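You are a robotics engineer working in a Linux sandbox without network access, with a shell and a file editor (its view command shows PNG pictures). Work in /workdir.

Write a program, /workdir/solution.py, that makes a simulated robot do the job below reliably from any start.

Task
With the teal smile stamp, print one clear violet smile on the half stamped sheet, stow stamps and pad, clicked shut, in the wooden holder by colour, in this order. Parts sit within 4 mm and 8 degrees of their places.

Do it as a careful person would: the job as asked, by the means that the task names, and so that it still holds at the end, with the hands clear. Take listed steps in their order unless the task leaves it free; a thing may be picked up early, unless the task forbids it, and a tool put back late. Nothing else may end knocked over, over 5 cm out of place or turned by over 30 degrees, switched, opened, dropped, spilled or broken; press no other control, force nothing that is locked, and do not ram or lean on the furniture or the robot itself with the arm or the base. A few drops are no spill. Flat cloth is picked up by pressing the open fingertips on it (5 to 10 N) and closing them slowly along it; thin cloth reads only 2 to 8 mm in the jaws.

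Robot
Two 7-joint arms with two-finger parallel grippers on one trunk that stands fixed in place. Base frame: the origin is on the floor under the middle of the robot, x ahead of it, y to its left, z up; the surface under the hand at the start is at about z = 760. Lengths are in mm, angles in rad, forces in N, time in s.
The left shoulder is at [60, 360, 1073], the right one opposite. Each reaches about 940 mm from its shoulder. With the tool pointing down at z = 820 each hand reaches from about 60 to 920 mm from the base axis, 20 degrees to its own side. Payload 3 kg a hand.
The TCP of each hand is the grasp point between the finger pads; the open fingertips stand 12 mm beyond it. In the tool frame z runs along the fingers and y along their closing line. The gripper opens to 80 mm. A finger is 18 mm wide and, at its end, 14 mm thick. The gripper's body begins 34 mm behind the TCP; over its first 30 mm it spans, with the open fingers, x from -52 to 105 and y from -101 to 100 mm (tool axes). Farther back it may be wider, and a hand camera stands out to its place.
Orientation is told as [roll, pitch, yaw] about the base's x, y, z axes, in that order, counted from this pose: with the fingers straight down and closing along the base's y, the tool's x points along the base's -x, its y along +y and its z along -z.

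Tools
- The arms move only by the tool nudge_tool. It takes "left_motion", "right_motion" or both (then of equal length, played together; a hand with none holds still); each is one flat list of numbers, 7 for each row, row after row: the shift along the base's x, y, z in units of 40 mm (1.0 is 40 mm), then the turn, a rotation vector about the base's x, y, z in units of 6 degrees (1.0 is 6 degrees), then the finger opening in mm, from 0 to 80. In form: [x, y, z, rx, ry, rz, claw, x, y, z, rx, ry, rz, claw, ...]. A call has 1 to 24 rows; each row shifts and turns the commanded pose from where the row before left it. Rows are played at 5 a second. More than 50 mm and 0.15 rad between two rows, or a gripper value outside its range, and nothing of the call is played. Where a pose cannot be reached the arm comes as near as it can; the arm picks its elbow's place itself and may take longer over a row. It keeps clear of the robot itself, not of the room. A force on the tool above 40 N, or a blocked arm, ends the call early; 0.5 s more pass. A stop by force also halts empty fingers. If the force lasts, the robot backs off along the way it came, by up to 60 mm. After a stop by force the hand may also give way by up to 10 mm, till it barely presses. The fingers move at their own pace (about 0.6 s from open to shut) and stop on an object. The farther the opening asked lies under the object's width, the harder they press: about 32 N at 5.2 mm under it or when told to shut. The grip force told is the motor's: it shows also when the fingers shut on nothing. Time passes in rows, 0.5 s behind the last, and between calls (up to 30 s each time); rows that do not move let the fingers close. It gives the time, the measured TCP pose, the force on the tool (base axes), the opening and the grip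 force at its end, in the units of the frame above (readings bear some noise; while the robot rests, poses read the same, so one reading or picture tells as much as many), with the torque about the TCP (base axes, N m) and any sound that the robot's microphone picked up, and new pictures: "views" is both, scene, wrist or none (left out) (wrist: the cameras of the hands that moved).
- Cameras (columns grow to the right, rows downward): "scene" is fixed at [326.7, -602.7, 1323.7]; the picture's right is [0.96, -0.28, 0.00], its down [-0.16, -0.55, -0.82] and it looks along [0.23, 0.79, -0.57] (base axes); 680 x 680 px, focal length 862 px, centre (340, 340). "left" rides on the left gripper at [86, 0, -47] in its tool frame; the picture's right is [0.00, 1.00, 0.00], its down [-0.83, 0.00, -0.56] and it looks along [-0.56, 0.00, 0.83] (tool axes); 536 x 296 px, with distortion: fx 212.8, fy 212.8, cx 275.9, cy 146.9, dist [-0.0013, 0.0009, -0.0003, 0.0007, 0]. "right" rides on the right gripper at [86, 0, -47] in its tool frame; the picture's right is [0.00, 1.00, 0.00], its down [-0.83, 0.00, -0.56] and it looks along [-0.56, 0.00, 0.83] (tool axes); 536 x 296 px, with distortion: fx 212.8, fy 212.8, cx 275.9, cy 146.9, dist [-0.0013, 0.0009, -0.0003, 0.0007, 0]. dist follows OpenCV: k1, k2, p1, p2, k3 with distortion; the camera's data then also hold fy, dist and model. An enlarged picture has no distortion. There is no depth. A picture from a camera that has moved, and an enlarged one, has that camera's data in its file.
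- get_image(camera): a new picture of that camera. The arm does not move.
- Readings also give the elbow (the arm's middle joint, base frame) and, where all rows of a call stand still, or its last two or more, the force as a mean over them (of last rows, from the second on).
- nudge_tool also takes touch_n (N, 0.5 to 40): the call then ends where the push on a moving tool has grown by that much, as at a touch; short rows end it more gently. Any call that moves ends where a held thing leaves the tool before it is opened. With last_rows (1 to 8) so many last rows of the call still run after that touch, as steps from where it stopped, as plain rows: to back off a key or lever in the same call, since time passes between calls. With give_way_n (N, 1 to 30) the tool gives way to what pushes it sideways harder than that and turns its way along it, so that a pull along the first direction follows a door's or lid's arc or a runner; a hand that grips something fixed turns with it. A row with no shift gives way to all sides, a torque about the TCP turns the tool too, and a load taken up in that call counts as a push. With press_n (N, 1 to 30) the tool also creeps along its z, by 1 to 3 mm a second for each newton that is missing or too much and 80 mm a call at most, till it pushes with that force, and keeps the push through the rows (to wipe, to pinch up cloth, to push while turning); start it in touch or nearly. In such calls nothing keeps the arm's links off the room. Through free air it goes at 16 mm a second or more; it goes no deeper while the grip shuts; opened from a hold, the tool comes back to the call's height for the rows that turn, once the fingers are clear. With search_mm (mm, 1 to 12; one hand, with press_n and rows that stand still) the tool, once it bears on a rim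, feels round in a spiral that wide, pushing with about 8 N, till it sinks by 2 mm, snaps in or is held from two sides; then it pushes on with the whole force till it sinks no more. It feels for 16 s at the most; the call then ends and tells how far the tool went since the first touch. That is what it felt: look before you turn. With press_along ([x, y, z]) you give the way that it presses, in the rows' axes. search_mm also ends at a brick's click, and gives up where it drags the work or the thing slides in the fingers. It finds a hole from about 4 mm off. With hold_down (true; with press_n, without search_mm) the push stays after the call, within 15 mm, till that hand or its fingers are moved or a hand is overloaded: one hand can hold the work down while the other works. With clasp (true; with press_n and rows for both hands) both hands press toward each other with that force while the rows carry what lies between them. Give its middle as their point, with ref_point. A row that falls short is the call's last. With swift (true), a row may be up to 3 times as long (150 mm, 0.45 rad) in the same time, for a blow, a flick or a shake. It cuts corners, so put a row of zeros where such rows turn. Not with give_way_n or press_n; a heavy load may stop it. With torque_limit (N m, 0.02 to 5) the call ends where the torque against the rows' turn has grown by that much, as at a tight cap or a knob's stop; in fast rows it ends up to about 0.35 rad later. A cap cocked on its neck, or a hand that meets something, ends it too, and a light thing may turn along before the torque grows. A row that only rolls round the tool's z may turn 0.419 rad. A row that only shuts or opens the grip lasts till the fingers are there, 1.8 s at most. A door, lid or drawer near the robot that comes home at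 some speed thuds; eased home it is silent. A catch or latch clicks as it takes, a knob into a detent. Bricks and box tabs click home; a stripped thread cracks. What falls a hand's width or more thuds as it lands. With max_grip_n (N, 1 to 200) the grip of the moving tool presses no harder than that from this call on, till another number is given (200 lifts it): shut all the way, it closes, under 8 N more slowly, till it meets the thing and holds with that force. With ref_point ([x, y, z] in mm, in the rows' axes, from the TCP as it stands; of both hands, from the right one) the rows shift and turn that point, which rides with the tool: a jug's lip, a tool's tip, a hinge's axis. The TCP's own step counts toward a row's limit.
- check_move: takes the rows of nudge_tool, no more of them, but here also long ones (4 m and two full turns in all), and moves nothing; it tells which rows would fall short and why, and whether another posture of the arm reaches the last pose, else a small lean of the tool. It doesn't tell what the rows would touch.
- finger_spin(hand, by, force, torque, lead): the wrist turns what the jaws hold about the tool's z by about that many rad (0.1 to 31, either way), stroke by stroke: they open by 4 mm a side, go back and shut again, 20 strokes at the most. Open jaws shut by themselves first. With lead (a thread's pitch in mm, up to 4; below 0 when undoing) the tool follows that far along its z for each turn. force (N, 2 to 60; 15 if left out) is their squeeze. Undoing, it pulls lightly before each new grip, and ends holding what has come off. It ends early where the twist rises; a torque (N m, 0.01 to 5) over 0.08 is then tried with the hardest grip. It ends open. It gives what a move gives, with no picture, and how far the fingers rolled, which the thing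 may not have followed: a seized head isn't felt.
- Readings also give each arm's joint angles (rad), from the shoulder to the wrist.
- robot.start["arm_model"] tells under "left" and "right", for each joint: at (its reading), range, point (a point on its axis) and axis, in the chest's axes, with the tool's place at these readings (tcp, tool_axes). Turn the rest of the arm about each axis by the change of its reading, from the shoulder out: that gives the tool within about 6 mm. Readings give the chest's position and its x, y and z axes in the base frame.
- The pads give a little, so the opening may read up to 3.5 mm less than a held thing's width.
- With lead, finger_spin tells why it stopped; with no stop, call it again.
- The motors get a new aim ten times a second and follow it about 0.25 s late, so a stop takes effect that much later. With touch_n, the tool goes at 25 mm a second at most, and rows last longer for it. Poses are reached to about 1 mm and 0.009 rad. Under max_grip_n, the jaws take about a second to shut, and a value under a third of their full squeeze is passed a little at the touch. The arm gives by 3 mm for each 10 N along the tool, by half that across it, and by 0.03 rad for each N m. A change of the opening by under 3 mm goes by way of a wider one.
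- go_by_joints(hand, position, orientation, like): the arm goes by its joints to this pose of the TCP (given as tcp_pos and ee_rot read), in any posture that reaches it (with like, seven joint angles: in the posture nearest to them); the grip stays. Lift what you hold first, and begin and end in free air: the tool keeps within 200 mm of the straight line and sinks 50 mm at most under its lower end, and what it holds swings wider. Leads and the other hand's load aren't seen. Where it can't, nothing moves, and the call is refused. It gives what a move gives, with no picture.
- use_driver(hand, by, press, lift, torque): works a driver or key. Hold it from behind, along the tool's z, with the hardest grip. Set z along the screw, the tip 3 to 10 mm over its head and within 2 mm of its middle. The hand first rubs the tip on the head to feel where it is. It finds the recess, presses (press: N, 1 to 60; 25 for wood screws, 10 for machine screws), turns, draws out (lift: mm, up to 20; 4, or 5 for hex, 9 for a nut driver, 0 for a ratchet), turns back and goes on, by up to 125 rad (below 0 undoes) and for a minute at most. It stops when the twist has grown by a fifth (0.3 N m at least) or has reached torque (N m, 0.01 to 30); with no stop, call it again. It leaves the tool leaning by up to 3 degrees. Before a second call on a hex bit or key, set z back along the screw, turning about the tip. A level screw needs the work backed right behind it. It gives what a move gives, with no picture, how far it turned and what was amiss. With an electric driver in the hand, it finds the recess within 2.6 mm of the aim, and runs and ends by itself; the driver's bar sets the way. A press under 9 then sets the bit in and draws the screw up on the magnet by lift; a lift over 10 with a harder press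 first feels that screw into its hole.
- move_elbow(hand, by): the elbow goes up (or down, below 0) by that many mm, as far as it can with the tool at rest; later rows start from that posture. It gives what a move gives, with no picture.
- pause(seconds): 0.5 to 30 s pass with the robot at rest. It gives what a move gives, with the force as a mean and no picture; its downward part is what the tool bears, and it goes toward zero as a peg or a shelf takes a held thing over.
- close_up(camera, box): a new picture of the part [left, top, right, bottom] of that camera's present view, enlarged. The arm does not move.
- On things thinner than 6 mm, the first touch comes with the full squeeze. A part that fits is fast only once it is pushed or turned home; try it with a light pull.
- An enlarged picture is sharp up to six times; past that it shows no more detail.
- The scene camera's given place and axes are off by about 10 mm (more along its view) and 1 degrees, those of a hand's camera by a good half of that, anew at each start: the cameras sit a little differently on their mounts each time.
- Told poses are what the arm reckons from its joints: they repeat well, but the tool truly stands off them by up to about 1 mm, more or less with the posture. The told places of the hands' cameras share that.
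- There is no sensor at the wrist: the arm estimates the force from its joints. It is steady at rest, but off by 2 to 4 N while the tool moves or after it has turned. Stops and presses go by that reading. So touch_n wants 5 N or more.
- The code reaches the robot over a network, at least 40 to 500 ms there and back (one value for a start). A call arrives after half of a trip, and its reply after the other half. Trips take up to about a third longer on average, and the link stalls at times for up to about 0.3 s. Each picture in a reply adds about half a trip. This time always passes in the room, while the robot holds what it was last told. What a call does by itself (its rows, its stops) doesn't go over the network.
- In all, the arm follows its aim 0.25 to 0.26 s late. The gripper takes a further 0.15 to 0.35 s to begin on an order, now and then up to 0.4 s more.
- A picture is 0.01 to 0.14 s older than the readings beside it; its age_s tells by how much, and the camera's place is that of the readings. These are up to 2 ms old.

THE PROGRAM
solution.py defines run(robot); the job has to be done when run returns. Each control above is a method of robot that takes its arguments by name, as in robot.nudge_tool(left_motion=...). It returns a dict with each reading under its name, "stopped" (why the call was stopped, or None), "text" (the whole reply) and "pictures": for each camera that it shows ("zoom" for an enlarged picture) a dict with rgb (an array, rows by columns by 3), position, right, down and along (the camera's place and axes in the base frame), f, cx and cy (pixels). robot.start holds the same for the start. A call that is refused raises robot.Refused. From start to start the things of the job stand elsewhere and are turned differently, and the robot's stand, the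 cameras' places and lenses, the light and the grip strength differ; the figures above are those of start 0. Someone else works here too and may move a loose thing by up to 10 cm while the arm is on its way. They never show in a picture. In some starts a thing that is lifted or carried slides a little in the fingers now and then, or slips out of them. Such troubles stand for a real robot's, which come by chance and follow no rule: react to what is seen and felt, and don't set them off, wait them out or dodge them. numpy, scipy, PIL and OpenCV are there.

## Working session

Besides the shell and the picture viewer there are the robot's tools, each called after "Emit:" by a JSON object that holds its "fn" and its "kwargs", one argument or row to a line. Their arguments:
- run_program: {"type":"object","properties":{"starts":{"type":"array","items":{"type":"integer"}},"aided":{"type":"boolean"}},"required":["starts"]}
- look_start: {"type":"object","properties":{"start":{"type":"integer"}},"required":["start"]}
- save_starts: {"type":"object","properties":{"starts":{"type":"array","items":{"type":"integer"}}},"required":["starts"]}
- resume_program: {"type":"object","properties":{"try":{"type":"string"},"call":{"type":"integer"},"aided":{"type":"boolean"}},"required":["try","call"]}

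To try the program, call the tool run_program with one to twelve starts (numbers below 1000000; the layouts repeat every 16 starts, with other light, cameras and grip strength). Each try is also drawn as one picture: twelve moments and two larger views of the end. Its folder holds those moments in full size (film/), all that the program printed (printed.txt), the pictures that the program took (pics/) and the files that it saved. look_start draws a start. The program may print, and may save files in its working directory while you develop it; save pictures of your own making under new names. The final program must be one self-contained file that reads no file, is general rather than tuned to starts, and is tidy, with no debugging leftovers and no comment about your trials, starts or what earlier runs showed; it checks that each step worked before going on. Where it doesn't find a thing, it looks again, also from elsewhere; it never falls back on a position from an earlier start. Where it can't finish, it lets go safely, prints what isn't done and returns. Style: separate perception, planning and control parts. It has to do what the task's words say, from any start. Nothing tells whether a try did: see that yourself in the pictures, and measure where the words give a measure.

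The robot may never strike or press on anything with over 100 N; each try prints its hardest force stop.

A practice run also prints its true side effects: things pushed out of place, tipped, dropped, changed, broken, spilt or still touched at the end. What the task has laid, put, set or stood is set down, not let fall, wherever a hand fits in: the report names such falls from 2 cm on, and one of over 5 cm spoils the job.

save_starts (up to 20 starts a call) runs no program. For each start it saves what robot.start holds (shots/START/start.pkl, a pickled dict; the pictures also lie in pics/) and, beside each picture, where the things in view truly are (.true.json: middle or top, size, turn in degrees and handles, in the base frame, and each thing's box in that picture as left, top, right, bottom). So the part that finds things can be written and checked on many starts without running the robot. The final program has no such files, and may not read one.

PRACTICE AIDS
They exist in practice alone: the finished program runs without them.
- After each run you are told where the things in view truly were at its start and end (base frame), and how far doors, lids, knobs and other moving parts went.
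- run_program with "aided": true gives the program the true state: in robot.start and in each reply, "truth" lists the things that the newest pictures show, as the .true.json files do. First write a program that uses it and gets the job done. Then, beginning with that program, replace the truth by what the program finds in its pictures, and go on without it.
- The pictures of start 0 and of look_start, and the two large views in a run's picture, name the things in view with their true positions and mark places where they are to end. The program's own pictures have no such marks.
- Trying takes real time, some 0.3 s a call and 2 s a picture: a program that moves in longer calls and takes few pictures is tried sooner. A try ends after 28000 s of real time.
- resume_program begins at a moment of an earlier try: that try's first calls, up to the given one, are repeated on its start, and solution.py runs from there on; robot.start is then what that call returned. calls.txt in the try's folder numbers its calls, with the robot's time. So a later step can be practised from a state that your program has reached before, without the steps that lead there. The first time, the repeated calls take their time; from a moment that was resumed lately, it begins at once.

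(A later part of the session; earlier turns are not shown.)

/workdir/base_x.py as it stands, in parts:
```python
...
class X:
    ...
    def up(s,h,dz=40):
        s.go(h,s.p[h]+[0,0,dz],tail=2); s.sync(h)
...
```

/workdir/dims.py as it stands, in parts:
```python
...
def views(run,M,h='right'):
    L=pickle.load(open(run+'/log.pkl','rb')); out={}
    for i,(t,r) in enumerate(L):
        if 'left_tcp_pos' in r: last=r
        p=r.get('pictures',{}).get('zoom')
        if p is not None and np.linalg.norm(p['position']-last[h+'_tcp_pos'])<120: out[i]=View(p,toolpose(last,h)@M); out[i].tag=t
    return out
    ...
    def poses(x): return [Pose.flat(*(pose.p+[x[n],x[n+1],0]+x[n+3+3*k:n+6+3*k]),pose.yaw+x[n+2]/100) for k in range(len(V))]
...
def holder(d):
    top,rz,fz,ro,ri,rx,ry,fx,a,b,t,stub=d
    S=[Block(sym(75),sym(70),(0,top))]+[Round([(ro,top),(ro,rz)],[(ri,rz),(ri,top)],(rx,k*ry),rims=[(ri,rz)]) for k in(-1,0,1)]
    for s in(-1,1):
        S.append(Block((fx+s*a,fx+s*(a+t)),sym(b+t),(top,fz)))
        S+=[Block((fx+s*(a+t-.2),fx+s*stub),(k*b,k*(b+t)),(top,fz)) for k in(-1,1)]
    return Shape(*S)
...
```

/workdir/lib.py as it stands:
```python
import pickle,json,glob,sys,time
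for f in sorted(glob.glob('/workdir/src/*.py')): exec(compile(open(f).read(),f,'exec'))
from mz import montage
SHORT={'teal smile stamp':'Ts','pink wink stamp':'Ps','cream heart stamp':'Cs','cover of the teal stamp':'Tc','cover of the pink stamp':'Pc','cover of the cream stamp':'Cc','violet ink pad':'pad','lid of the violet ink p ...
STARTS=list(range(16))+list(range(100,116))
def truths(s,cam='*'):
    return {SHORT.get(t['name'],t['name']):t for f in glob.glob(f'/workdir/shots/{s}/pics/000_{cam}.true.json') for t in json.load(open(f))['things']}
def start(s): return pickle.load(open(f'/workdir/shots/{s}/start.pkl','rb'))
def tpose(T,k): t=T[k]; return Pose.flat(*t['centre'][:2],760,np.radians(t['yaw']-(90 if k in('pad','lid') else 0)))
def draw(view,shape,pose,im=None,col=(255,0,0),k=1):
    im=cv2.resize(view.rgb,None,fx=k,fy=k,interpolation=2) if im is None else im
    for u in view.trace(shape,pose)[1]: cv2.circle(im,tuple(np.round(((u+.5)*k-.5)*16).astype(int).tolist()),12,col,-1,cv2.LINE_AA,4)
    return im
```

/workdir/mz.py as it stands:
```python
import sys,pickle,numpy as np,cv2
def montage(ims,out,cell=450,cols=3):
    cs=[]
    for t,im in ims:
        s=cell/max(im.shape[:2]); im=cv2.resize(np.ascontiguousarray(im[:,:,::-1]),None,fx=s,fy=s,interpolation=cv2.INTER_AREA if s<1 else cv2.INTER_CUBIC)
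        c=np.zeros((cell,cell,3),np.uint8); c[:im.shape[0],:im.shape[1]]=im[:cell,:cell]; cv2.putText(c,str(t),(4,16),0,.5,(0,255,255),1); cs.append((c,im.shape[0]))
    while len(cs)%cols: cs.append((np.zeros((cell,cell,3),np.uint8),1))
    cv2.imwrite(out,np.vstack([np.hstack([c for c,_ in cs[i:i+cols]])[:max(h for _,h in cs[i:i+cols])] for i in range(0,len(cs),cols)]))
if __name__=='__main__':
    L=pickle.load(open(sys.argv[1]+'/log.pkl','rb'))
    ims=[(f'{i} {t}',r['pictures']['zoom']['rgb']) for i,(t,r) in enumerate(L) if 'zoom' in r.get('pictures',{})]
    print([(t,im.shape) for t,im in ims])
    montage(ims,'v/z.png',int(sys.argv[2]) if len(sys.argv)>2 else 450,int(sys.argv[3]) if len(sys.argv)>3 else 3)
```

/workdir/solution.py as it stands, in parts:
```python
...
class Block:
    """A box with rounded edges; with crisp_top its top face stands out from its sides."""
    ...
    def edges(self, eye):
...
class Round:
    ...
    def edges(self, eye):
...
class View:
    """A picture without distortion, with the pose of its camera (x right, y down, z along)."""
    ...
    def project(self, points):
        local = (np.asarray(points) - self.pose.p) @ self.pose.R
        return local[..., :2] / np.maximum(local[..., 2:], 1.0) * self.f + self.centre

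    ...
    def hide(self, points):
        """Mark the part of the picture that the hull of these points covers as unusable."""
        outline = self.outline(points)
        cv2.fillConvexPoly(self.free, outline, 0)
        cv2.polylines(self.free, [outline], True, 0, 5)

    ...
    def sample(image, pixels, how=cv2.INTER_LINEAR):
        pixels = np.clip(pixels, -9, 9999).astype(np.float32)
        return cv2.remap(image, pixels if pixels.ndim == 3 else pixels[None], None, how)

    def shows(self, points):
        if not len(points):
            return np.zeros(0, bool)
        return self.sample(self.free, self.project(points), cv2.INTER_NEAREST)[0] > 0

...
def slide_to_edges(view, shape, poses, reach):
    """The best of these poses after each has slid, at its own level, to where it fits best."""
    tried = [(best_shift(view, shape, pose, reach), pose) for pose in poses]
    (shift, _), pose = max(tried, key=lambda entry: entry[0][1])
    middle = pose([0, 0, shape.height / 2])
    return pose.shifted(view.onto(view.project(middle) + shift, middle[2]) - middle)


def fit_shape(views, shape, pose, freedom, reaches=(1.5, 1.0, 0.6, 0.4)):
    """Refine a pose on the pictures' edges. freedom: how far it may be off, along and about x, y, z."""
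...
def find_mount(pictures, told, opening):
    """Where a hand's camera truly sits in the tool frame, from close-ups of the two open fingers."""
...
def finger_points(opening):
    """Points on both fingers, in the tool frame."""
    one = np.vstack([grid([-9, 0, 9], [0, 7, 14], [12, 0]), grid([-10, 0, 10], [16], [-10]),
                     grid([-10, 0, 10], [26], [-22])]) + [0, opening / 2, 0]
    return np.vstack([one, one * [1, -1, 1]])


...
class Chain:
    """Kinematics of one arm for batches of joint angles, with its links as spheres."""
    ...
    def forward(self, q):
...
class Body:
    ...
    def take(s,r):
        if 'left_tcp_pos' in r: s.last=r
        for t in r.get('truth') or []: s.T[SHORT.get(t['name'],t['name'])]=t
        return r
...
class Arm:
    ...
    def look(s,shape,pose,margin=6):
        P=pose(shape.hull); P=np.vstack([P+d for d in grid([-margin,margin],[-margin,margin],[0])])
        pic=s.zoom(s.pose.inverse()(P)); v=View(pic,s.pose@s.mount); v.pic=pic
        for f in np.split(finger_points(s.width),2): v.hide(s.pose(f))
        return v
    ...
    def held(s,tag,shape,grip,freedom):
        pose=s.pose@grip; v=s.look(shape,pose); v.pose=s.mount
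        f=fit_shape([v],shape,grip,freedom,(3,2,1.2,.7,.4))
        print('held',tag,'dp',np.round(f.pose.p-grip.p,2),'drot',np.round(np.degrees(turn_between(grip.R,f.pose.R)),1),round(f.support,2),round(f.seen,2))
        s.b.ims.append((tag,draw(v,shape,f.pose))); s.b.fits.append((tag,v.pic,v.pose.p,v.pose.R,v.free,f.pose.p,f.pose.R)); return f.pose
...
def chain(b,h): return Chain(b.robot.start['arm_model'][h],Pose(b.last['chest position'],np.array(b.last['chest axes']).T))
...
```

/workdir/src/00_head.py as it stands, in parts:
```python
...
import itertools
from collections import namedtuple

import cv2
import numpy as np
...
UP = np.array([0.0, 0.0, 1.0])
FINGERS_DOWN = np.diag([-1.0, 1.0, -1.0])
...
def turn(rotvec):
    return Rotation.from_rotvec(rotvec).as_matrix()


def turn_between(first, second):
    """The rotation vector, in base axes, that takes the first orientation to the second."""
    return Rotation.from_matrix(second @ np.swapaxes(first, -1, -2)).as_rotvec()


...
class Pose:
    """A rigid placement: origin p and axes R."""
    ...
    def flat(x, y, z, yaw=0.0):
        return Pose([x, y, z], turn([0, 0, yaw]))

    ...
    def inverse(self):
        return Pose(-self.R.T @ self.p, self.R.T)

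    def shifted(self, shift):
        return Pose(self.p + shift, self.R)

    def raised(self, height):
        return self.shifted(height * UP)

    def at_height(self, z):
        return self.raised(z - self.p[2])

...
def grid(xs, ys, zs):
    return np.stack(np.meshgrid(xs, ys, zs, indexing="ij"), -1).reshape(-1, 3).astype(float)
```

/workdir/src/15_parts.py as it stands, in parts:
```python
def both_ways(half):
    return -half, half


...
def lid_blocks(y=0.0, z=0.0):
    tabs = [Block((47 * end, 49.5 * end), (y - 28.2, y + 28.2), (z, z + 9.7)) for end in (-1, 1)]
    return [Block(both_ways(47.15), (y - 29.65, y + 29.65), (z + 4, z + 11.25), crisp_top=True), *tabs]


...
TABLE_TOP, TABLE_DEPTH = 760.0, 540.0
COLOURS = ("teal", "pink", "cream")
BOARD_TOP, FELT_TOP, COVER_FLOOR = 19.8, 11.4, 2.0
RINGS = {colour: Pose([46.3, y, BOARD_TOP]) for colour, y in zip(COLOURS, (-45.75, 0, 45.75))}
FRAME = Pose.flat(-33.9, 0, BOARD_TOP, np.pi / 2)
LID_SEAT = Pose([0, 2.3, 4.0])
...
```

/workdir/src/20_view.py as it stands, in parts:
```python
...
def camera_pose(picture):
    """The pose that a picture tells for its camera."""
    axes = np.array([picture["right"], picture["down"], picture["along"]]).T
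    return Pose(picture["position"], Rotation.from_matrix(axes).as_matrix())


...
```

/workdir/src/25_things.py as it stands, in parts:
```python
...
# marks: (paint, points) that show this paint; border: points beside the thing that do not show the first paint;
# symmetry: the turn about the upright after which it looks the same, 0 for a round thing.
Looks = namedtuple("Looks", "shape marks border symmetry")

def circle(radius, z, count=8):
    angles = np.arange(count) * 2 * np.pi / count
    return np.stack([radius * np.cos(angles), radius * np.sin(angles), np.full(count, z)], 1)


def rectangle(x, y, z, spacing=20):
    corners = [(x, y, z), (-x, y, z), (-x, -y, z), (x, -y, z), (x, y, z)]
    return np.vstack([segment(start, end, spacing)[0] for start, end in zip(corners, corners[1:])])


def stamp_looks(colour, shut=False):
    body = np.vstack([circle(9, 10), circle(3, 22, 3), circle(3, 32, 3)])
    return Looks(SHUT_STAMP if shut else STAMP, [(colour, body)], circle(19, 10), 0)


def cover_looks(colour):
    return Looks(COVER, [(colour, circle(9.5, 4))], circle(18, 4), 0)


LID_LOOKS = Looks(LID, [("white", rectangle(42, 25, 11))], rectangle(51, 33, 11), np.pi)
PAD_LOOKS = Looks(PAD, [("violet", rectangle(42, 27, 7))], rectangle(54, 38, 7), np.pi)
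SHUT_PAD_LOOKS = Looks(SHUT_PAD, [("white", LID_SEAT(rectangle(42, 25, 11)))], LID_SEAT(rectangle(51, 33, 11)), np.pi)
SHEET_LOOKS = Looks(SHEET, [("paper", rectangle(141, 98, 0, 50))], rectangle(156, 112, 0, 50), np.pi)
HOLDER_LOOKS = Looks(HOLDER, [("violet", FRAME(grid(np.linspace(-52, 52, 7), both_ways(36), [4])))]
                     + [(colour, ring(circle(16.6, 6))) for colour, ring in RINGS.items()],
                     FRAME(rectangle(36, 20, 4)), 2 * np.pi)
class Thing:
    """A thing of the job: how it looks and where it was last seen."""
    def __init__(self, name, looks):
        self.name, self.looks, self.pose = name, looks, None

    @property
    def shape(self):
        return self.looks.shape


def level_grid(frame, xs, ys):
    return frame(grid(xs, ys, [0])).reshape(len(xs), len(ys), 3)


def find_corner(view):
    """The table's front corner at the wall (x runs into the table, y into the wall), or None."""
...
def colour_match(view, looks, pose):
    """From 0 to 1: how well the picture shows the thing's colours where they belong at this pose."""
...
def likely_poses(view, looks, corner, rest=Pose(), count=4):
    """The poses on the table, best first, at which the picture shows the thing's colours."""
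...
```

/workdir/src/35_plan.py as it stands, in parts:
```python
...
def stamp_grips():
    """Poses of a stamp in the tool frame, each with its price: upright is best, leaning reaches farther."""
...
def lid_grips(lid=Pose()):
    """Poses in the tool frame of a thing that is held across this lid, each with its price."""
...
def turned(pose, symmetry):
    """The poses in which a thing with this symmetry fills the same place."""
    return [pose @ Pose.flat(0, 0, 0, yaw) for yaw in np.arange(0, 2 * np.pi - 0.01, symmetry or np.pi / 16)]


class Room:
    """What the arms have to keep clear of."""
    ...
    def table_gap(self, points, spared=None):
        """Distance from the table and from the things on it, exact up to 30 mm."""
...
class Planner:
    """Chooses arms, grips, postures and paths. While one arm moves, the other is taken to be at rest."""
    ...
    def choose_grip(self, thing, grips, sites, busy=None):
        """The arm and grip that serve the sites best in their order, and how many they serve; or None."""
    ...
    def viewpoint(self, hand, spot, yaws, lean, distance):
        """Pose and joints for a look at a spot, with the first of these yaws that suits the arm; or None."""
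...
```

```bash
cd /workdir && python3 - <<'E'
s=open('src/15_parts.py').read()
s=s.replace('''    tabs = [Block((47 * end, 49.5 * end), (y - 28.2, y + 28.2), (z, z + 9.7)) for end in (-1, 1)]
''','''    tabs = [Block((47 * end, 49.5 * end), (y - 28.2, y + 23.6), (z, z + 9.7)) for end in (-1, 1)]
''')
open('src/15_parts.py','w').write(s)
s=open('src/25_things.py').read()
s=s.replace('''# symmetry: the turn about the upright after which it looks the same, 0 for a round thing.
Looks = namedtuple("Looks", "shape marks border symmetry")''','''# symmetry: the turn about the upright after which it looks nearly the same, 0 for a round thing;
# cue: two sets of points that look alike only when the thing is taken the right way round.
Looks = namedtuple("Looks", "shape marks border symmetry cue", defaults=[None])''')
s=s.replace('''rectangle(51, 33, 11), np.pi)
PAD_LOOKS''','''rectangle(51, 33, 11), np.pi,
                  [grid(both_ways(49.5), [y - 1, y, y + 1], [1.2, 2.4]) for y in (-26, -20)])
PAD_LOOKS''')
s=s.replace('''rectangle(54, 38, 7), np.pi)''','''rectangle(54, 38, 7), np.pi,
                  [grid(np.linspace(-38, 38, 30), [y - 0.7, y, y + 0.7], [FELT_TOP]) for y in (25.2, 20.5)])''')
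s+='''

def right_way_round(view, looks, pose):
    """The pose, or the pose turned by half a turn where the picture clearly shows the thing that way round."""
    if looks.cue is None:
        return pose
    ways = [pose, pose @ Pose.flat(0, 0, 0, np.pi)]
    unlike = []
    for way in ways:
        shown = view.shows(way(looks.cue[0])) & view.shows(way(looks.cue[1]))
        if shown.mean() < 0.3:
            return pose
        first, second = (np.log(view.sample(view.tones, view.project(way(points[shown])))[0] + 0.05).mean(0)
                         for points in looks.cue)
        change = first - second
        unlike.append(np.ptp(change) + 0.3 * abs(change.mean()))
    return ways[int(unlike[0] > 1.6 * unlike[1] + 0.04)]


def ink_map(view, frame, xs, ys):
    """On a grid in this frame: how much bluer than the paper around it each cell is, and whether it is in view."""
    cells = level_grid(frame, xs, ys)
    tones = np.log(view.sample(view.tones, view.project(cells)) + 0.05)
    shown = view.shows(cells)
    blueness = np.where(shown, np.maximum(tones[..., 2] - tones[..., 1], -0.1), 9).astype(np.float32)
    size = int(24 / (xs[1] - xs[0])) | 1
    paper = cv2.morphologyEx(cv2.medianBlur(blueness, 5), cv2.MORPH_OPEN, np.ones((size, size), np.uint8))
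    return np.where(shown, blueness - paper, 0), shown


def blank_spots(view, sheet):
    """Places on the sheet, in its own frame and best first, that lie well away from ink and from its edges."""
    xs, ys = np.arange(-144, 145.0), np.arange(-100, 101.0)
    ink, shown = ink_map(view, sheet, xs, ys)
    blank = np.pad((shown & (cv2.blur(ink, (3, 3)) < 0.06)).astype(np.uint8), 1)
    room = cv2.distanceTransform(blank, cv2.DIST_L2, 5)[1:-1, 1:-1]
    merit = np.where(room > 20, cv2.GaussianBlur(room, (0, 0), 25), 0)[::8, ::8].ravel()
    order = np.argsort(-merit)
    return grid(xs[::8], ys[::8], [0])[order[merit[order] > 0]]


def inked_share(view, spot):
    """The share of a stamp's foot at this spot that shows ink, or None if the spot is not in view."""
    steps = np.arange(-22, 22.1, 0.4)
    ink, shown = ink_map(view, Pose(spot), steps, steps)
    foot = np.hypot(steps[:, None], steps) < 11
    return (ink[foot] > 0.1).mean() if shown[foot].mean() > 0.9 else None
'''
open('src/25_things.py','w').write(s)
E
cat > src/40_control.py <<'E'


# ======================================================================================
# Control
# ======================================================================================


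class Trouble(Exception):
    """A step did not work out."""


class Link:
    """Passes calls to the robot and keeps its newest readings and what it heard."""

    def __init__(self, robot):
        self.robot, self.readings, self.sounds = robot, robot.start, []

    def call(self, control, **arguments):
        try:
            reply = getattr(self.robot, control)(**arguments)
        except self.robot.Refused as refusal:
            raise Trouble(f"the robot refused {control}: {refusal}") from refusal
        if "left_tcp_pos" in reply:
            self.readings = reply
        if reply.get("heard"):
            self.sounds.append(str(reply["heard"]))
        return reply


class Arm:
    """One arm with its gripper and camera, and what it holds."""

    ROWS = 24

    def __init__(self, link, name):
        start = link.readings
        self.link, self.name = link, name
        self.chain = Chain(start["arm_model"][name], Pose(start["chest position"], np.array(start["chest axes"]).T))
        self.lens = start["pictures"][name]
        self.mount = self.pose.inverse() @ camera_pose(self.lens)
        self.aim, self.opening = self.pose, 80.0
        self.held, self.grip, self.held_width = None, None, 0.0

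    def reading(self, what):
        return np.array(self.link.readings[f"{self.name}_{what}"], float)

    @property
    def pose(self):
        return Pose(self.reading("tcp_pos"), Rotation.from_euler("xyz", self.reading("ee_rot")).as_matrix() @ FINGERS_DOWN)

    @property
    def joints(self):
        return self.reading("joint angles")

    @property
    def width(self):
        return float(self.reading("width"))

    @property
    def load(self):
        return self.grip(self.held.shape.hull) if self.held else NOTHING

    def _masked(self, picture, hide_load):
        view = View(picture, self.pose @ self.mount)
        for points in np.split(finger_points(self.width), 2) + ([self.load] if self.held and hide_load else []):
            view.hide(self.pose(points))
        return view

    def picture(self):
        return self._masked(self.link.call("get_image", camera=self.name)["pictures"][self.name], True)

    def _enlarge(self, tool_points):
        size = np.array(self.lens["rgb"].shape[1::-1])
        local = self.mount.inverse()(tool_points)
        pixels = np.clip(local[:, :2] / np.maximum(local[:, 2:], 1) * self.lens["f"] + [self.lens["cx"], self.lens["cy"]], 0, size)
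        half = size * max(*np.ptp(pixels, axis=0) / size, 1 / 6) / 2
        middle = np.clip((pixels.min(0) + pixels.max(0)) / 2, half, size - half)
        box = [int(value) for value in np.r_[middle - half, middle + half]]
        return self.link.call("close_up", camera=self.name, box=box)["pictures"]["zoom"]

    def close_up(self, points, margin, hide_load=True):
        around = (points[:, None] + grid(both_ways(margin), both_ways(margin), [0])).reshape(-1, 3)
        return self._masked(self._enlarge(self.pose.inverse()(around)), hide_load)

    def calibrate(self):
        """Find the camera's true place from the open fingers. Tells whether that worked."""
        pictures = [self._enlarge(grid(both_ways(20), [32 * side, 72 * side], [0])) for side in (-1, 1)]
        mount, support = find_mount(pictures, self.mount, self.width)
        if support > 0.8:
            self.mount = mount
        return support > 0.8

    def _after_move(self, reply, may_touch):
        """Check how a move ended. Tells whether it ended in a touch."""
        short = any("out of reach" in key for key in reply)
        if reply["stopped"] or short:
            reply_when_still = self.link.call("pause", seconds=0.6)
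            self.aim = self.pose
        if self.held and self.width < 0.5 * self.held_width:
            thing, self.held = self.held, None
            thing.lose((self.pose @ self.grip).p)
            raise Trouble(f"the {thing.name} slipped out of the fingers")
        if short:
            raise Trouble(f"the {self.name} arm fell short of its aim")
        if reply["stopped"] and not may_touch:
            raise Trouble(f"the {self.name} arm was stopped: {reply['stopped']}")
        return bool(reply["stopped"])

    def move(self, goal, step=30.0, rest=1, **options):
        """Move on a straight line, step mm in each row, then stand for some rows. Tells whether it ended in a touch."""
        shift, twist = goal.p - self.aim.p, turn_between(self.aim.R, goal.R)
        count = int(np.ceil(max(np.linalg.norm(shift) / step, np.linalg.norm(twist) / 0.1) - 1e-6))
        rows = [[*shift / count / 40, *np.degrees(twist) / count / 6, self.opening] for _ in range(count)]
        rows += [[0.0] * 6 + [self.opening]] * rest
        self.aim = goal
        for first in range(0, len(rows), self.ROWS):
            motion = [float(value) for row in rows[first:first + self.ROWS] for value in row]
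            reply = self.link.call("nudge_tool", **{f"{self.name}_motion": motion}, **options)
            if self._after_move(reply, "touch_n" in options or "search_mm" in options):
                return True
        return False

    def swing(self, joints, pose=None):
        """Move on a straight line of the joints, in parts short enough to keep the tool near its own line."""
        start = self.joints
        parts = max(1, int(np.ceil(np.abs(joints - start)[:6].max() / 1.2)))
        for part in range(1, parts + 1):
            q = start + (joints - start) * part / parts
            posture = self.chain.forward(q[None])
            goal = pose if pose is not None and part == parts else Pose(posture.p[0], posture.R[0])
            angles = Rotation.from_matrix(goal.R @ FINGERS_DOWN).as_euler("xyz")
            reply = self.link.call("go_by_joints", hand=self.name, position=goal.p.tolist(),
                                   orientation=angles.tolist(), like=q.tolist())
            self.aim = goal
            self._after_move(reply, False)

    def home_in(self, goal, heights=(9, 6, 3, 0)):
        """Come down to a pose in free air in steps, each of which makes up for the miss of the one before."""
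        shift, twist = np.zeros(3), np.zeros(3)
        for height in heights:
            if self.move(Pose(goal.p + height * UP + shift, turn(twist) @ goal.R), 5, touch_n=12):
                raise Trouble(f"the {self.name} hand met something on its way down")
            shift += 0.6 * np.clip(goal.p + height * UP - self.pose.p, -3, 3)
            twist += 0.6 * turn_between(self.pose.R, goal.R)

    def touch_down(self, goal, beyond):
        """Sink to a pose, and a little beyond, until something is felt. Gives the height left above the pose."""
        sideways = 0.5 * (goal.p - self.pose.p) * [1, 1, 0]
        self.move(self.aim.shifted(sideways).raised(goal.p[2] - self.pose.p[2] - beyond), 1, touch_n=6)
        return self.pose.p[2] - goal.p[2]

    def press(self, force, rows=6, **options):
        """Press straight down. The aim then lies deeper than the tool by what the arm gives."""
        self.move(self.aim, rest=rows, press_n=force, press_along=[0, 0, -1], **options)

    def lift(self, height):
        """Rise straight up, gently at first, and take the aim anew in free air."""
        self.move(self.aim.raised(14), 4, rest=2)
        self.aim = self.pose
        self.move(self.aim.raised(max(height - 14, 1)), 20, rest=0)

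    def open(self, opening):
        self.held, self.opening = None, float(opening)
        self.move(self.aim, rest=3)

    def shut(self):
        self.opening = 0.0
        self.move(self.aim, rest=4)
E
sed -i 's/            reply_when_still = self.link.call/            self.link.call/' src/40_control.py
python3 - <<'E'
s=open('/workdir/src/25_things.py').read()
s=s.replace('''        self.name, self.looks, self.pose = name, looks, None

    @property
    def shape(self):
        return self.looks.shape
''','''        self.name, self.looks, self.pose, self.lost_at = name, looks, None, None

    @property
    def shape(self):
        return self.looks.shape

    def lose(self, place):
        self.pose, self.lost_at = None, np.array([*place[:2], TABLE_TOP])
''')
open('/workdir/src/25_things.py','w').write(s)
E
cat > src/50_job.py <<'E'


# ======================================================================================
# The job
# ======================================================================================

FLAT = [6, 6, 0.01, 1e-4, 1e-4, 0.08]


def displacement(shape, first, second):
    """How far any point of the shape moves between two poses."""
    return np.linalg.norm(first(shape.hull) - second(shape.hull), axis=1).max()


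class Worker:
    """Looks for things, takes them and brings them to their sites, with one arm at a time."""

    def __init__(self, robot, things):
        self.link = Link(robot)
        self.arms = {name: Arm(self.link, name) for name in ("left", "right")}
        self.room = Room(things)
        self.planner = Planner({name: arm.chain for name, arm in self.arms.items()},
                               {name: arm.mount for name, arm in self.arms.items()}, self.room)
        self.arm = self.arms["left"]

    # ---- moving about

    def hand(self):
        return self.planner.hand(self.arm.name, self.arm.width, self.arm.load)

    def rise(self):
        """Lift the hand and its load to carrying height."""
        points = self.arm.pose(np.vstack(self.hand()[1:]))
        missing = TABLE_TOP + CARRY_HEIGHT - points[:, 2].min()
        while missing < 80 and self.room.table_gap(points + max(missing, 0) * UP).min() < 9:
            missing = max(missing, 0) + 6
        if missing > 5:
            self.arm.lift(missing + 4)

    def travel(self, joints, pose=None):
        self.rise()
        route = self.planner.route(self.hand(), self.arm.joints, joints)
        if route is None:
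            raise Trouble(f"there is no clear way for the {self.arm.name} arm")
        for stop in route[:-1]:
            self.arm.swing(stop)
        self.arm.swing(joints, pose)

    def rest(self):
        self.travel(self.planner.rests[self.arm.name])

    def use(self, name):
        if name != self.arm.name:
            self.rest()
            self.arm = self.arms[name]

    def view_from_above(self, spot, distance, first_yaw=np.pi):
        """Bring the camera over a spot. Tells whether the arm can do that."""
        yaws = first_yaw + np.radians([0, -20, 20, -45, 45, -70, 70, -100, 100, -140, 140, 180])
        for lean in np.radians([-28, -10, 5]):
            found = self.planner.viewpoint(self.hand(), spot, yaws, lean, distance)
            if found:
                self.travel(found[1], found[0])
                return True
        return False

    # ---- looking

    def prepare(self):
        """Calibrate the hands' cameras and find the table's corner at the wall."""
        for arm in self.arms.values():
            if abs(arm.width - 80) > 1:
                arm.open(80)
            for _ in range(3):
                if arm.calibrate():
                    break
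                arm.move(arm.aim.shifted([-40, 0, 0]))
            self.planner.mounts[arm.name] = arm.mount
        for lean in (0, -15, -30):
            if lean:
                self.arm.move(self.arm.aim.shifted([-40, 0, 0]))
                self.arm.move(Pose(self.arm.aim.p + [-55, 0, 0], self.arm.aim.R @ turn([0, np.radians(15), 0])))
            self.room.corner = find_corner(self.arm.picture())
            if self.room.corner is not None:
                return
        scene = self.link.call("get_image", camera="scene")["pictures"]["scene"]
        self.room.corner = find_corner(View(scene, camera_pose(scene)))
        if self.room.corner is None:
            raise Trouble("the table's corner at the wall is not to be seen")

    def hide_others(self, view, thing, pose):
        """Mark what other things may cover of this thing at this pose."""
        top, distance = pose(thing.shape.hull)[:, 2].max(), np.linalg.norm(pose.p - view.pose.p)
        for other in self.room.things:
            if other is not thing and other.pose is not None:
                hull = other.pose(other.shape.hull)
                nearer = np.linalg.norm(other.pose.p - view.pose.p) < distance
                if hull[:, 2].max() > top + (-3 if nearer else 3):
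                    view.hide(hull)

    def examine(self, thing, guess):
        """The thing's exact pose, if a close-up shows it near the guess, else None; and that close-up."""
        looks = thing.looks
        view = self.arm.close_up(guess(thing.shape.hull), 9)
        self.hide_others(view, thing, guess)
        swing = 3.0 / thing.shape.radius if looks.symmetry else 0.0
        guesses = [Pose(guess.p, turn(yaw * UP) @ guess.R) for yaw in np.unique(swing * np.linspace(-2, 2, 9))]
        start = slide_to_edges(view, thing.shape, guesses, 7)
        fit = fit_shape([view], thing.shape, start, FLAT[:5] + [swing + 1e-6])
        if fit.seen > 0.25 and fit.support > 0.55 and colour_match(view, looks, fit.pose) > 0.5:
            return right_way_round(view, looks, fit.pose), view
        return None, view

    def search(self, view, thing):
        """Look for a thing everywhere in a picture. Tells whether it was found."""
        for guess in likely_poses(view, thing.looks, self.room.corner, count=6):
            taken = self.room.table_gap(guess(thing.looks.marks[0][1]) * [1, 1, 0] + [0, 0, TABLE_TOP + 4.5], thing) < 0
            if taken.mean() < 0.5 and colour_match(view, thing.looks, guess) > 0.5:
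                pose, _ = self.examine(thing, guess)
                if pose is not None:
                    thing.pose = pose
                    return True
        return False

    def survey(self, wanted):
        """Look over the table from one place after another until the wanted things are found."""
        corner = self.room.corner
        stations = [(thing.lost_at, 300, np.pi) for thing in wanted if thing.lost_at is not None]
        stations += [(corner([x, y, 0]), distance, np.radians(yaw)) for x, y, distance, yaw in
                     [(250, -350, 420, 180), (350, -240, 300, 120), (150, -200, 300, 90), (200, -520, 330, 180),
                      (330, -330, 280, 30), (250, -150, 260, 150), (120, -350, 260, 0)]]
        for spot, distance, yaw in stations:
            if all(thing.pose is not None for thing in wanted):
                return
            if self.view_from_above(spot, distance, yaw):
                view = self.arm.picture()
                if distance > 400:
                    self.room.corner = find_corner(view) or self.room.corner
                for thing in wanted:
                    if thing.pose is None:
                        self.search(view, thing)
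        missing = [thing.name for thing in wanted if thing.pose is None]
        if missing:
            raise Trouble("not found: " + ", ".join(missing))

    def still_there(self, target):
        """Look at the target and at what stands around it. Tells whether all is where the plan took it to be."""
        before = target.pose
        pose, _ = self.examine(target, before)
        view = self.arm.picture()
        same = pose is not None and displacement(target.shape, before, pose) < 6
        if pose is not None:
            target.pose = pose
        elif not self.search(view, target):
            target.lose(before.p)
            self.survey([target])
            return False
        for thing in self.room.things:
            if thing is not target and thing.pose is not None:
                in_view = view.shows(thing.pose(thing.looks.marks[0][1])).mean() > 0.7
                if in_view and colour_match(view, thing.looks, thing.pose) < 0.2 and self.search(view, thing):
                    same = False
        return same

    def check_grip(self):
        """See how the held thing sits in the fingers. Tells whether it is still about as it was."""
        arm, shape = self.arm, self.arm.held.shape
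        view = arm.close_up(arm.pose(arm.load), 8, hide_load=False)
        view.pose = arm.mount
        kept = fit_shape([view], shape, arm.grip, [0.02, 0.02, 0.02, 3e-4, 3e-4, 3e-4], (0.6, 0.4))
        if kept.support > 0.75:
            return True
        slides = [Pose([x, 0, z], turn([0, pitch, 0])) @ arm.grip for x, z, pitch in grid([-3, 0, 3], [0, 4], [-0.12, 0, 0.12])]
        fits = [fit_shape([view], shape, slide, [1, 0.1, 1, 0.002, 0.03, 0.002], (3, 2, 1.2, 0.7, 0.4)) for slide in slides]
        best = max(fits, key=lambda fit: fit.support - 0.01 * displacement(shape, fit.pose, arm.grip))
        if best.support < max(kept.support + 0.12, 0.55):
            return True
        before, arm.grip = arm.grip, best.pose
        return displacement(shape, before, best.pose) < 3

    # ---- handling

    def tool_for(self, site, grip):
        """The tool pose for that goal of the site which lies nearest to how the tool is turned now."""
        tools = [goal @ grip.inverse() for goal in site.goals]
        return min(tools, key=lambda tool: np.linalg.norm(turn_between(self.arm.aim.R, tool.R)))

    def come_over(self, tool, visit, height):
        """From the place of the look, go over the tool pose and sink to this height above it."""
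        self.arm.move(tool.at_height(visit.hover.p[2]), rest=0)
        self.arm.move(tool.raised(height), 15)

    def pick(self, item, coming):
        """Take an item with a grip that suits the sites to come."""
        for _ in range(5):
            choice = self.planner.choose_grip(item, item.grips, [item.pick_site()] + [site() for site in coming], self.arm.name)
            if choice is None:
                raise Trouble(f"no hand can get at the {item.name}")
            name, grip, _ = choice
            self.use(name)
            arm, visit = self.arm, self.planner.visit(name, item, grip, item.pick_site())
            arm.open(item.opening)
            self.travel(visit.joints, visit.look)
            if not self.still_there(item):
                continue
            tool = self.tool_for(item.pick_site(), grip)
            self.come_over(tool, visit, 30)
            arm.home_in(tool, (8, 4, 0))
            arm.shut()
            if not item.widths[0] < arm.width < item.widths[1]:
                arm.open(item.opening)
                raise Trouble(f"the fingers did not close on the {item.name}")
            off_centre = tool.inverse()(arm.pose.p)[1]
            arm.held, arm.held_width = item, arm.width
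            arm.grip, item.pose = arm.pose.inverse() @ tool @ Pose([0, off_centre, 0]) @ grip, None
            self.rise()
            return
        raise Trouble(f"the {item.name} does not stay in its place")

    def bring(self, item, site, later=()):
        """Hold the item close over a site that has just been looked at. Gives the tool's pose for setting it there."""
        for _ in range(6):
            self.survey([thing for thing in self.room.things if thing.pose is None and thing is not self.arm.held])
            if self.arm.held is not item:
                self.pick(item, [site, *later])
            visit = self.planner.visit(self.arm.name, item, self.arm.grip, site())
            if visit is None:
                raise Trouble(f"the {item.name} cannot be brought to the {site().target.name}")
            self.travel(visit.joints, visit.look)
            if self.check_grip() and self.still_there(site().target):
                self.come_over(self.tool_for(site(), self.arm.grip), visit, 24)
                self.check_grip()
                return self.tool_for(site(), self.arm.grip), visit
        raise Trouble(f"the {item.name} or its place keeps shifting")


class Item(Thing):
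    """A thing that the hands take."""

    def __init__(self, name, looks, grips, opening, widths):
        super().__init__(name, looks)
        self.grips, self.opening, self.widths = grips, opening, widths

    def pick_site(self):
        return Site(self, turned(self.pose, self.looks.symmetry), 0, self.opening, False)


class Job:
    def __init__(self, robot):
        self.holder, self.sheet = Thing("holder", HOLDER_LOOKS), Thing("sheet", SHEET_LOOKS)
        self.pad = Item("pad", PAD_LOOKS, lid_grips(LID_SEAT), 72, (55, 62))
        self.lid = Item("lid", LID_LOOKS, lid_grips(), 72, (55, 62))
        self.stamps = {colour: Item(f"{colour} stamp", stamp_looks(colour), stamp_grips(), 36, (11, 24)) for colour in COLOURS}
        self.covers = {colour: Thing(f"{colour} cover", cover_looks(colour)) for colour in COLOURS}
        self.things = [self.holder, self.pad, self.lid, *self.stamps.values(), *self.covers.values(), self.sheet]
        self.worker = Worker(robot, self.things)
        self.spots = []

    # ---- sites

    def ink_site(self):
        return Site(self.pad, turned(Pose(self.pad.pose([0, LID_SEAT.p[1], FELT_TOP])), 0), 0, 20, True)

    def print_site(self):
        spots = self.sheet.pose(self.spots)
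        free = self.worker.room.table_gap(spots[:, None] + circle(14, 5), self.stamps["teal"]).min(1) > 4
        return Site(self.sheet, turned(Pose(spots[free.argmax()]), 0), 0, 20, True)

    def cover_site(self, colour):
        cover = self.covers[colour]
        return Site(cover, turned(Pose(cover.pose.p + COVER_FLOOR * UP), 0), 0, 20, True)

    def ring_site(self, colour):
        return Site(self.holder, turned(Pose(self.holder.pose(RINGS[colour].p)), 0), 0, 30, True)

    def seat_site(self):
        return Site(self.pad, turned(self.pad.pose @ LID_SEAT, np.pi), 0, 59, True)

    def frame_site(self, part=Pose()):
        return Site(self.holder, [goal @ part for goal in turned(self.holder.pose @ FRAME, np.pi)], 0, 68, True)

    # ---- steps

    def look_around(self):
        worker = self.worker
        if worker.room.corner is None:
            worker.prepare()
        worker.use("right")
        worker.survey(self.things)
        for yaw in (None, np.pi, np.pi / 2, 0):
            if yaw is None or worker.view_from_above(self.sheet.pose.p, 330, yaw):
                pose, view = worker.examine(self.sheet, self.sheet.pose)
                if pose is not None and view.shows(pose(SHEET_LOOKS.marks[0][1])).mean() > 0.8:
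                    self.spots = blank_spots(view, pose)
                    if len(self.spots):
                        return
        raise Trouble("the sheet shows no blank place")

    def stamp_on(self, tool, force):
        arm = self.worker.arm
        arm.home_in(tool.raised(5), (6, 0))
        if abs(arm.touch_down(tool, 5)) > 3:
            raise Trouble("the stamp did not meet the surface at its height")
        arm.press(force)
        self.worker.rise()

    def print_smile(self):
        worker, stamp = self.worker, self.stamps["teal"]
        later = [partial(self.cover_site, "teal"), partial(self.ring_site, "teal")]
        tool, _ = worker.bring(stamp, self.ink_site, [self.print_site, *later])
        self.stamp_on(tool, 10)
        tool, _ = worker.bring(stamp, self.print_site, later)
        spot = (tool @ worker.arm.grip).p
        self.stamp_on(tool, 12)
        worker.view_from_above(spot, 190, tool.yaw + np.pi)
        share = inked_share(worker.arm.close_up(spot[None], 24), spot)
        print("ink", share)

    def click(self, item, part, tool, visit, force):
        """Press the held item home on its other part, and make sure that this comes up with it."""
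        worker, arm = self.worker, self.worker.arm
        arm.home_in(tool.raised(8))
        worker.link.sounds.clear()
        left = arm.touch_down(tool, 1.0)
        arm.press(8)
        if arm.pose.p[2] - tool.p[2] < 1.3:
            arm.press(force)
        heard = any("snap" in sound or "click" in sound for sound in worker.link.sounds)
        seated = arm.pose.p[2] - tool.p[2] < 0.6
        arm.lift(visit.hover.p[2] - tool.p[2])
        if not heard and not seated:
            raise Trouble(f"the {item.name} did not click onto the {part.name}")
        arm.move(visit.look)
        if worker.examine(part, part.pose)[0] is not None:
            raise Trouble(f"the {part.name} stayed on the table")

    def shut_stamp(self, colour):
        stamp, cover = self.stamps[colour], self.covers[colour]
        tool, visit = self.worker.bring(stamp, partial(self.cover_site, colour), [partial(self.ring_site, colour)])
        self.click(stamp, cover, tool, visit, 10)
        self.things.remove(cover)
        stamp.looks = stamp_looks(colour, shut=True)
        self.worker.arm.grip = self.worker.arm.grip @ Pose(-COVER_FLOOR * UP)

    def shut_pad(self):
        tool, visit = self.worker.bring(self.lid, self.seat_site, [partial(self.frame_site, LID_SEAT)])
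        self.click(self.lid, self.pad, tool, visit, 14)
        self.things.remove(self.lid)
        arm = self.worker.arm
        self.pad.looks, self.pad.pose = SHUT_PAD_LOOKS, None
        arm.held, arm.grip = self.pad, tool.inverse() @ self.seat_pose

    def stow(self, item, site):
        worker = self.worker
        tool, visit = worker.bring(item, site)
        arm = worker.arm
        arm.home_in(tool.raised(11))
        if arm.touch_down(tool, 2.5) > 2:
            raise Trouble(f"the {item.name} did not go down into its place")
        item.pose = tool @ arm.grip
        arm.open(site().opening)
        worker.rise()
        arm.move(visit.look.at_height(max(visit.look.p[2], arm.aim.p[2])))
        pose, _ = worker.examine(item, item.pose)
        if pose is None or displacement(item.shape, pose, item.pose) > 3.5:
            print("stow check failed", item.name)

    def steps(self):
        yield "find the things", self.look_around
        yield "print the smile", self.print_smile
        for colour, stamp in self.stamps.items():
            yield f"shut the {stamp.name}", partial(self.shut_stamp, colour)
            yield f"stow the {stamp.name}", partial(self.stow, stamp, partial(self.ring_site, colour))
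        yield "shut the pad", self.shut_pad
        yield "stow the pad", partial(self.stow, self.pad, self.frame_site)
        yield "take the hands away", self.worker.rest


def run(robot):
    job = Job(robot)
    for name, step in job.steps():
        for _ in range(4):
            try:
                step()
                print("done:", name)
                break
            except Trouble as trouble:
                print(f"{name}: {trouble}")
        else:
            print("not done:", name)
            return
E
python3 - <<'E'
s=open('/workdir/src/50_job.py').read()
s=s.replace('''        self.pad.looks, self.pad.pose = SHUT_PAD_LOOKS, None
        arm.held, arm.grip = self.pad, tool.inverse() @ self.seat_pose
''','''        arm.held, arm.grip = self.pad, tool.inverse() @ self.pad.pose
        self.pad.looks, self.pad.pose = SHUT_PAD_LOOKS, None
''')
open('/workdir/src/50_job.py','w').write(s)
s=open('/workdir/src/00_head.py').read()
s=s.replace("from collections import namedtuple\n","from collections import namedtuple\nfrom functools import partial\n")
open('/workdir/src/00_head.py','w').write(s)
E
cat > ex/dbg.py <<'E'


# ---- development hooks
import pickle,builtins,time,traceback,sys
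_SHORT={'teal smile stamp':'teal stamp','pink wink stamp':'pink stamp','cream heart stamp':'cream stamp','cover of the teal stamp':'teal cover','cover of the pink stamp':'pink cover','cover of the cream stamp':'cream cover','violet ink pad':'pad','lid of the violet ink pad':'lid','wooden stamp holder':'holder','half stamped sheet':'sheet'}
_T={}; _F=[]; _O=[]; _S={'t':0}
def print(*a): _O.append(f"{_S['t']:.0f} "+' '.join(str(x) for x in a))
def _sh(p): return np.round(p.p,1).tolist(),np.round(Rotation.from_matrix(p.R).as_euler('xyz',degrees=True),1).tolist()
def _hook(owner,name,after):
    old=getattr(owner,name) if owner else globals()[name]
    def new(*a,**k):
        r=old(*a,**k); after(r,*a,**k); return r
    setattr(owner,name,new) if owner else globals().__setitem__(name,new)
def _call(r,s,control,**k):
    _S['t']=r.get('t',_S['t'])
    for t in r.get('truth') or []: _T[_SHORT.get(t['name'],t['name'])]=t
    if r.get('heard'): print('   heard',r['heard'])
    if r.get('stopped') and 'as was asked' not in r['stopped']: print('!! STOP',control,r['stopped'][:200])
_hook(Link,'call',_call)
def _tr(n): t=_T.get(n); return (t['centre'],t.get('yaw'),t.get('tilt')) if t else ''
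def _keep(tag,v,name=None,pose=None,shape=None):
    _F.append(dict(tag=f"{_S['t']:.0f} {tag}",rgb=v.rgb,f=v.f,c=v.centre,cam=(v.pose.p,v.pose.R),free=np.packbits(v.free),name=name,pose=pose and (pose.p,pose.R),shape=next((k for k,x in globals().items() if x is shape and k.isupper()),None),truth=dict(_T)))
_hook(None,'fit_shape',lambda r,views,shape,pose,*a: _S.update(fit=r,view=views[0],fits=_S.get('fits',[])+[r]))
def _ex(r,s,thing,guess,*a,**k):
    f=_S['fit']; _keep(('' if r[0] is not None else 'NO ')+thing.name,r[1],thing.name,r[0] or f.pose,thing.shape)
    print('   #%d'%(len(_F)-1),'see' if r[0] is not None else 'NOT',thing.name,*_sh(r[0] or f.pose),'d %.1f sup %.2f seen %.2f col %.2f'%(np.linalg.norm(f.pose.p-guess.p),f.support,f.seen,colour_match(r[1],thing.looks,f.pose)),_tr(thing.name))
_hook(Worker,'examine',_ex)
_hook(Arm,'picture',lambda r,s: _keep('wide',r))
_hook(None,'inked_share',lambda r,v,spot: (_keep('ink',v),print('   inked',r,np.round(spot))))
_hook(None,'find_mount',lambda r,*a: print('   mount',*_sh(r[0]),'%.2f'%r[1]))
_hook(None,'find_corner',lambda r,*a: print('   corner',r and _sh(r)))
_hook(Planner,'choose_grip',lambda r,s,t,*a,**k: print('   grip',t.name,r and (r[0],int(round(np.degrees(np.arcsin(-r[1].inverse().R[2,0])))),np.round(r[1].inverse().p).tolist(),r[2])))
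_hook(Arm,'touch_down',lambda r,s,goal,*a,**k: print('   touch',np.round(s.pose.p-goal.p,1).tolist(),'w',s.width,_tr(s.held.name) if s.held else ''))
_hook(Arm,'press',lambda r,s,f,*a,**k: print('   press',f,np.round(s.pose.p,1).tolist(),s.reading('ft_force').tolist(),_tr(s.held.name) if s.held else ''))
_cg=Worker.check_grip
def _cg2(s,*a):
    g=s.arm.grip; _S['fits']=[]; r=_cg(s,*a); n=s.arm.grip; _keep('held '+s.arm.held.name,_S['view'],s.arm.held.name,n,s.arm.held.shape); _F[-1].update(before=(g.p,g.R),tool=(s.arm.pose.p,s.arm.pose.R),width=s.arm.width)
    print('   #%d'%(len(_F)-1),'held',s.arm.held.name,'w',s.arm.width,'sup %.2f %.2f'%(_S['fits'][0].support,max(f.support for f in _S['fits'])),*(('SLID',np.round(n.p-g.p,1).tolist(),np.round(np.degrees(turn_between(g.R,n.R)),1).tolist()) if n is not g else ()),_tr(s.arm.held.name)[2:]); return r
Worker.check_grip=_cg2
_run=run
def run(robot):
    t0=time.process_time()
    try: _run(robot)
    except Exception: print('!! CRASH',traceback.format_exc())
    print('cpu %.0f'%(time.process_time()-t0))
    open('out.txt','w').write('\n'.join(_O)+'\n'); pickle.dump(_F,open('fits.pkl','wb'))
    builtins.print(' | '.join(l[:150] for l in _O if not l.split(' ',1)[1].startswith(('  ','done')))[-900:])
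E
cat > mk.sh <<'E'
#!/bin/bash
cat src/*.py $1 > solution.py && python3 -c "import solution"
E
cat > mi.py <<'E'
from lib import *
def load(d): return pickle.load(open(glob.glob('/workdir/runs/'+d)[0]+'/fits.pkl','rb'))
def view(e):
    v=View(dict(rgb=e['rgb'],f=e['f'],cx=e['c'][0]+.5,cy=e['c'][1]+.5),Pose(*e['cam'])); v.free=np.unpackbits(e['free'])[:v.free.size].reshape(v.free.shape).copy(); return v
def im(e): return draw(view(e),globals()[e['shape']],Pose(*e['pose'])) if e['shape'] else e['rgb']
if __name__=='__main__':
    ims=[]
    for a in sys.argv[3:]:
        d,sel=a.split(':'); F=load(d)
        for q in sel.split(','): ims+=[(f"#{i} {e['tag']}",im(e)) for i,e in enumerate(F) if (q.isdigit() and i==int(q)) or (not q.isdigit() and q in e['tag'])]
    montage(ims,'v/z.png',int(sys.argv[1]),int(sys.argv[2]))
E
./mk.sh ex/dbg.py
```

```text
(no output)
```

Emit:
{"fn": "run_program", "kwargs": {
  "starts": [0],
  "aided": true
}}

```text
start 0: the program ran to its end; ended at 1 s after 5 calls; force stops 0; side effects: none; picture: runs/015_start0/film.png
truly, at the start (base frame, mm): teal smile stamp middle [705.0, 24.0, 780.0], turned -113.0 degrees; half stamped sheet middle [623.0, -241.0, 760.0], its own corners [[463.0, -155.0, 760.0], [489.0, -364.0, 760.0], [784.0, -327.0, 760.0], [758.0, -119.0, 761.0]], 100% lying open; wooden stamp holder middle [682.0, 191.0, 774.0], turned -112.0 degrees; violet ink pad middle [518.0, -92.0, 766.0], turned 100.0 degrees; cover of the teal stamp middle [518.0, 15.0, 763.0], turned 7.0 degrees; cover of the pink stamp middle [505.0, 193.0, 763.0], turned 86.0 degrees; cover of the cream stamp middle [545.0, 95.0, 763.0], turned 87.0 degrees; lid of the violet ink pad middle [692.0, -47.0, 766.0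], turned -102.0 degrees; pink wink stamp middle [603.0, 53.0, 780.0], turned 87.0 degrees; cream heart stamp middle [776.0, 46.0, 780.0], turned -21.0 degrees
truly, at the end (base frame, mm): teal smile stamp middle [705.0, 24.0, 780.0], turned -113.0 degrees; half stamped sheet middle [623.0, -241.0, 760.0], its own corners [[463.0, -155.0, 760.0], [489.0, -364.0, 760.0], [784.0, -327.0, 760.0], [758.0, -119.0, 761.0]], 100% lying open; wooden stamp holder middle [682.0, 191.0, 774.0], turned -112.0 degrees; violet ink pad middle [518.0, -92.0, 766.0], turned 100.0 degrees; cover of the teal stamp middle [518.0, 15.0, 763.0], turned 7.0 degrees; cover of the pink stamp middle [505.0, 193.0, 763.0], turned 86.0 degrees; cover of the cream stamp middle [545.0, 95.0, 763.0], turned 87.0 degrees; lid of the violet ink pad middle [692.0, -47.0, 766.0], turned -102.0 degrees; pink wink stamp middle [603.0, 53.0, 780.0], turned 87.0 degrees; cream heart stamp middle [776.0, 46.0, 780.0], turned -21.0 degrees
0 find the things: there is no clear way for the left arm | 0 find the things: there is no clear way for the left arm | 0 find the things: there is no clear way for the left arm | 0 find the things: there is no clear way for the left arm | 0 not done: find the things | 0 cpu 2
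```

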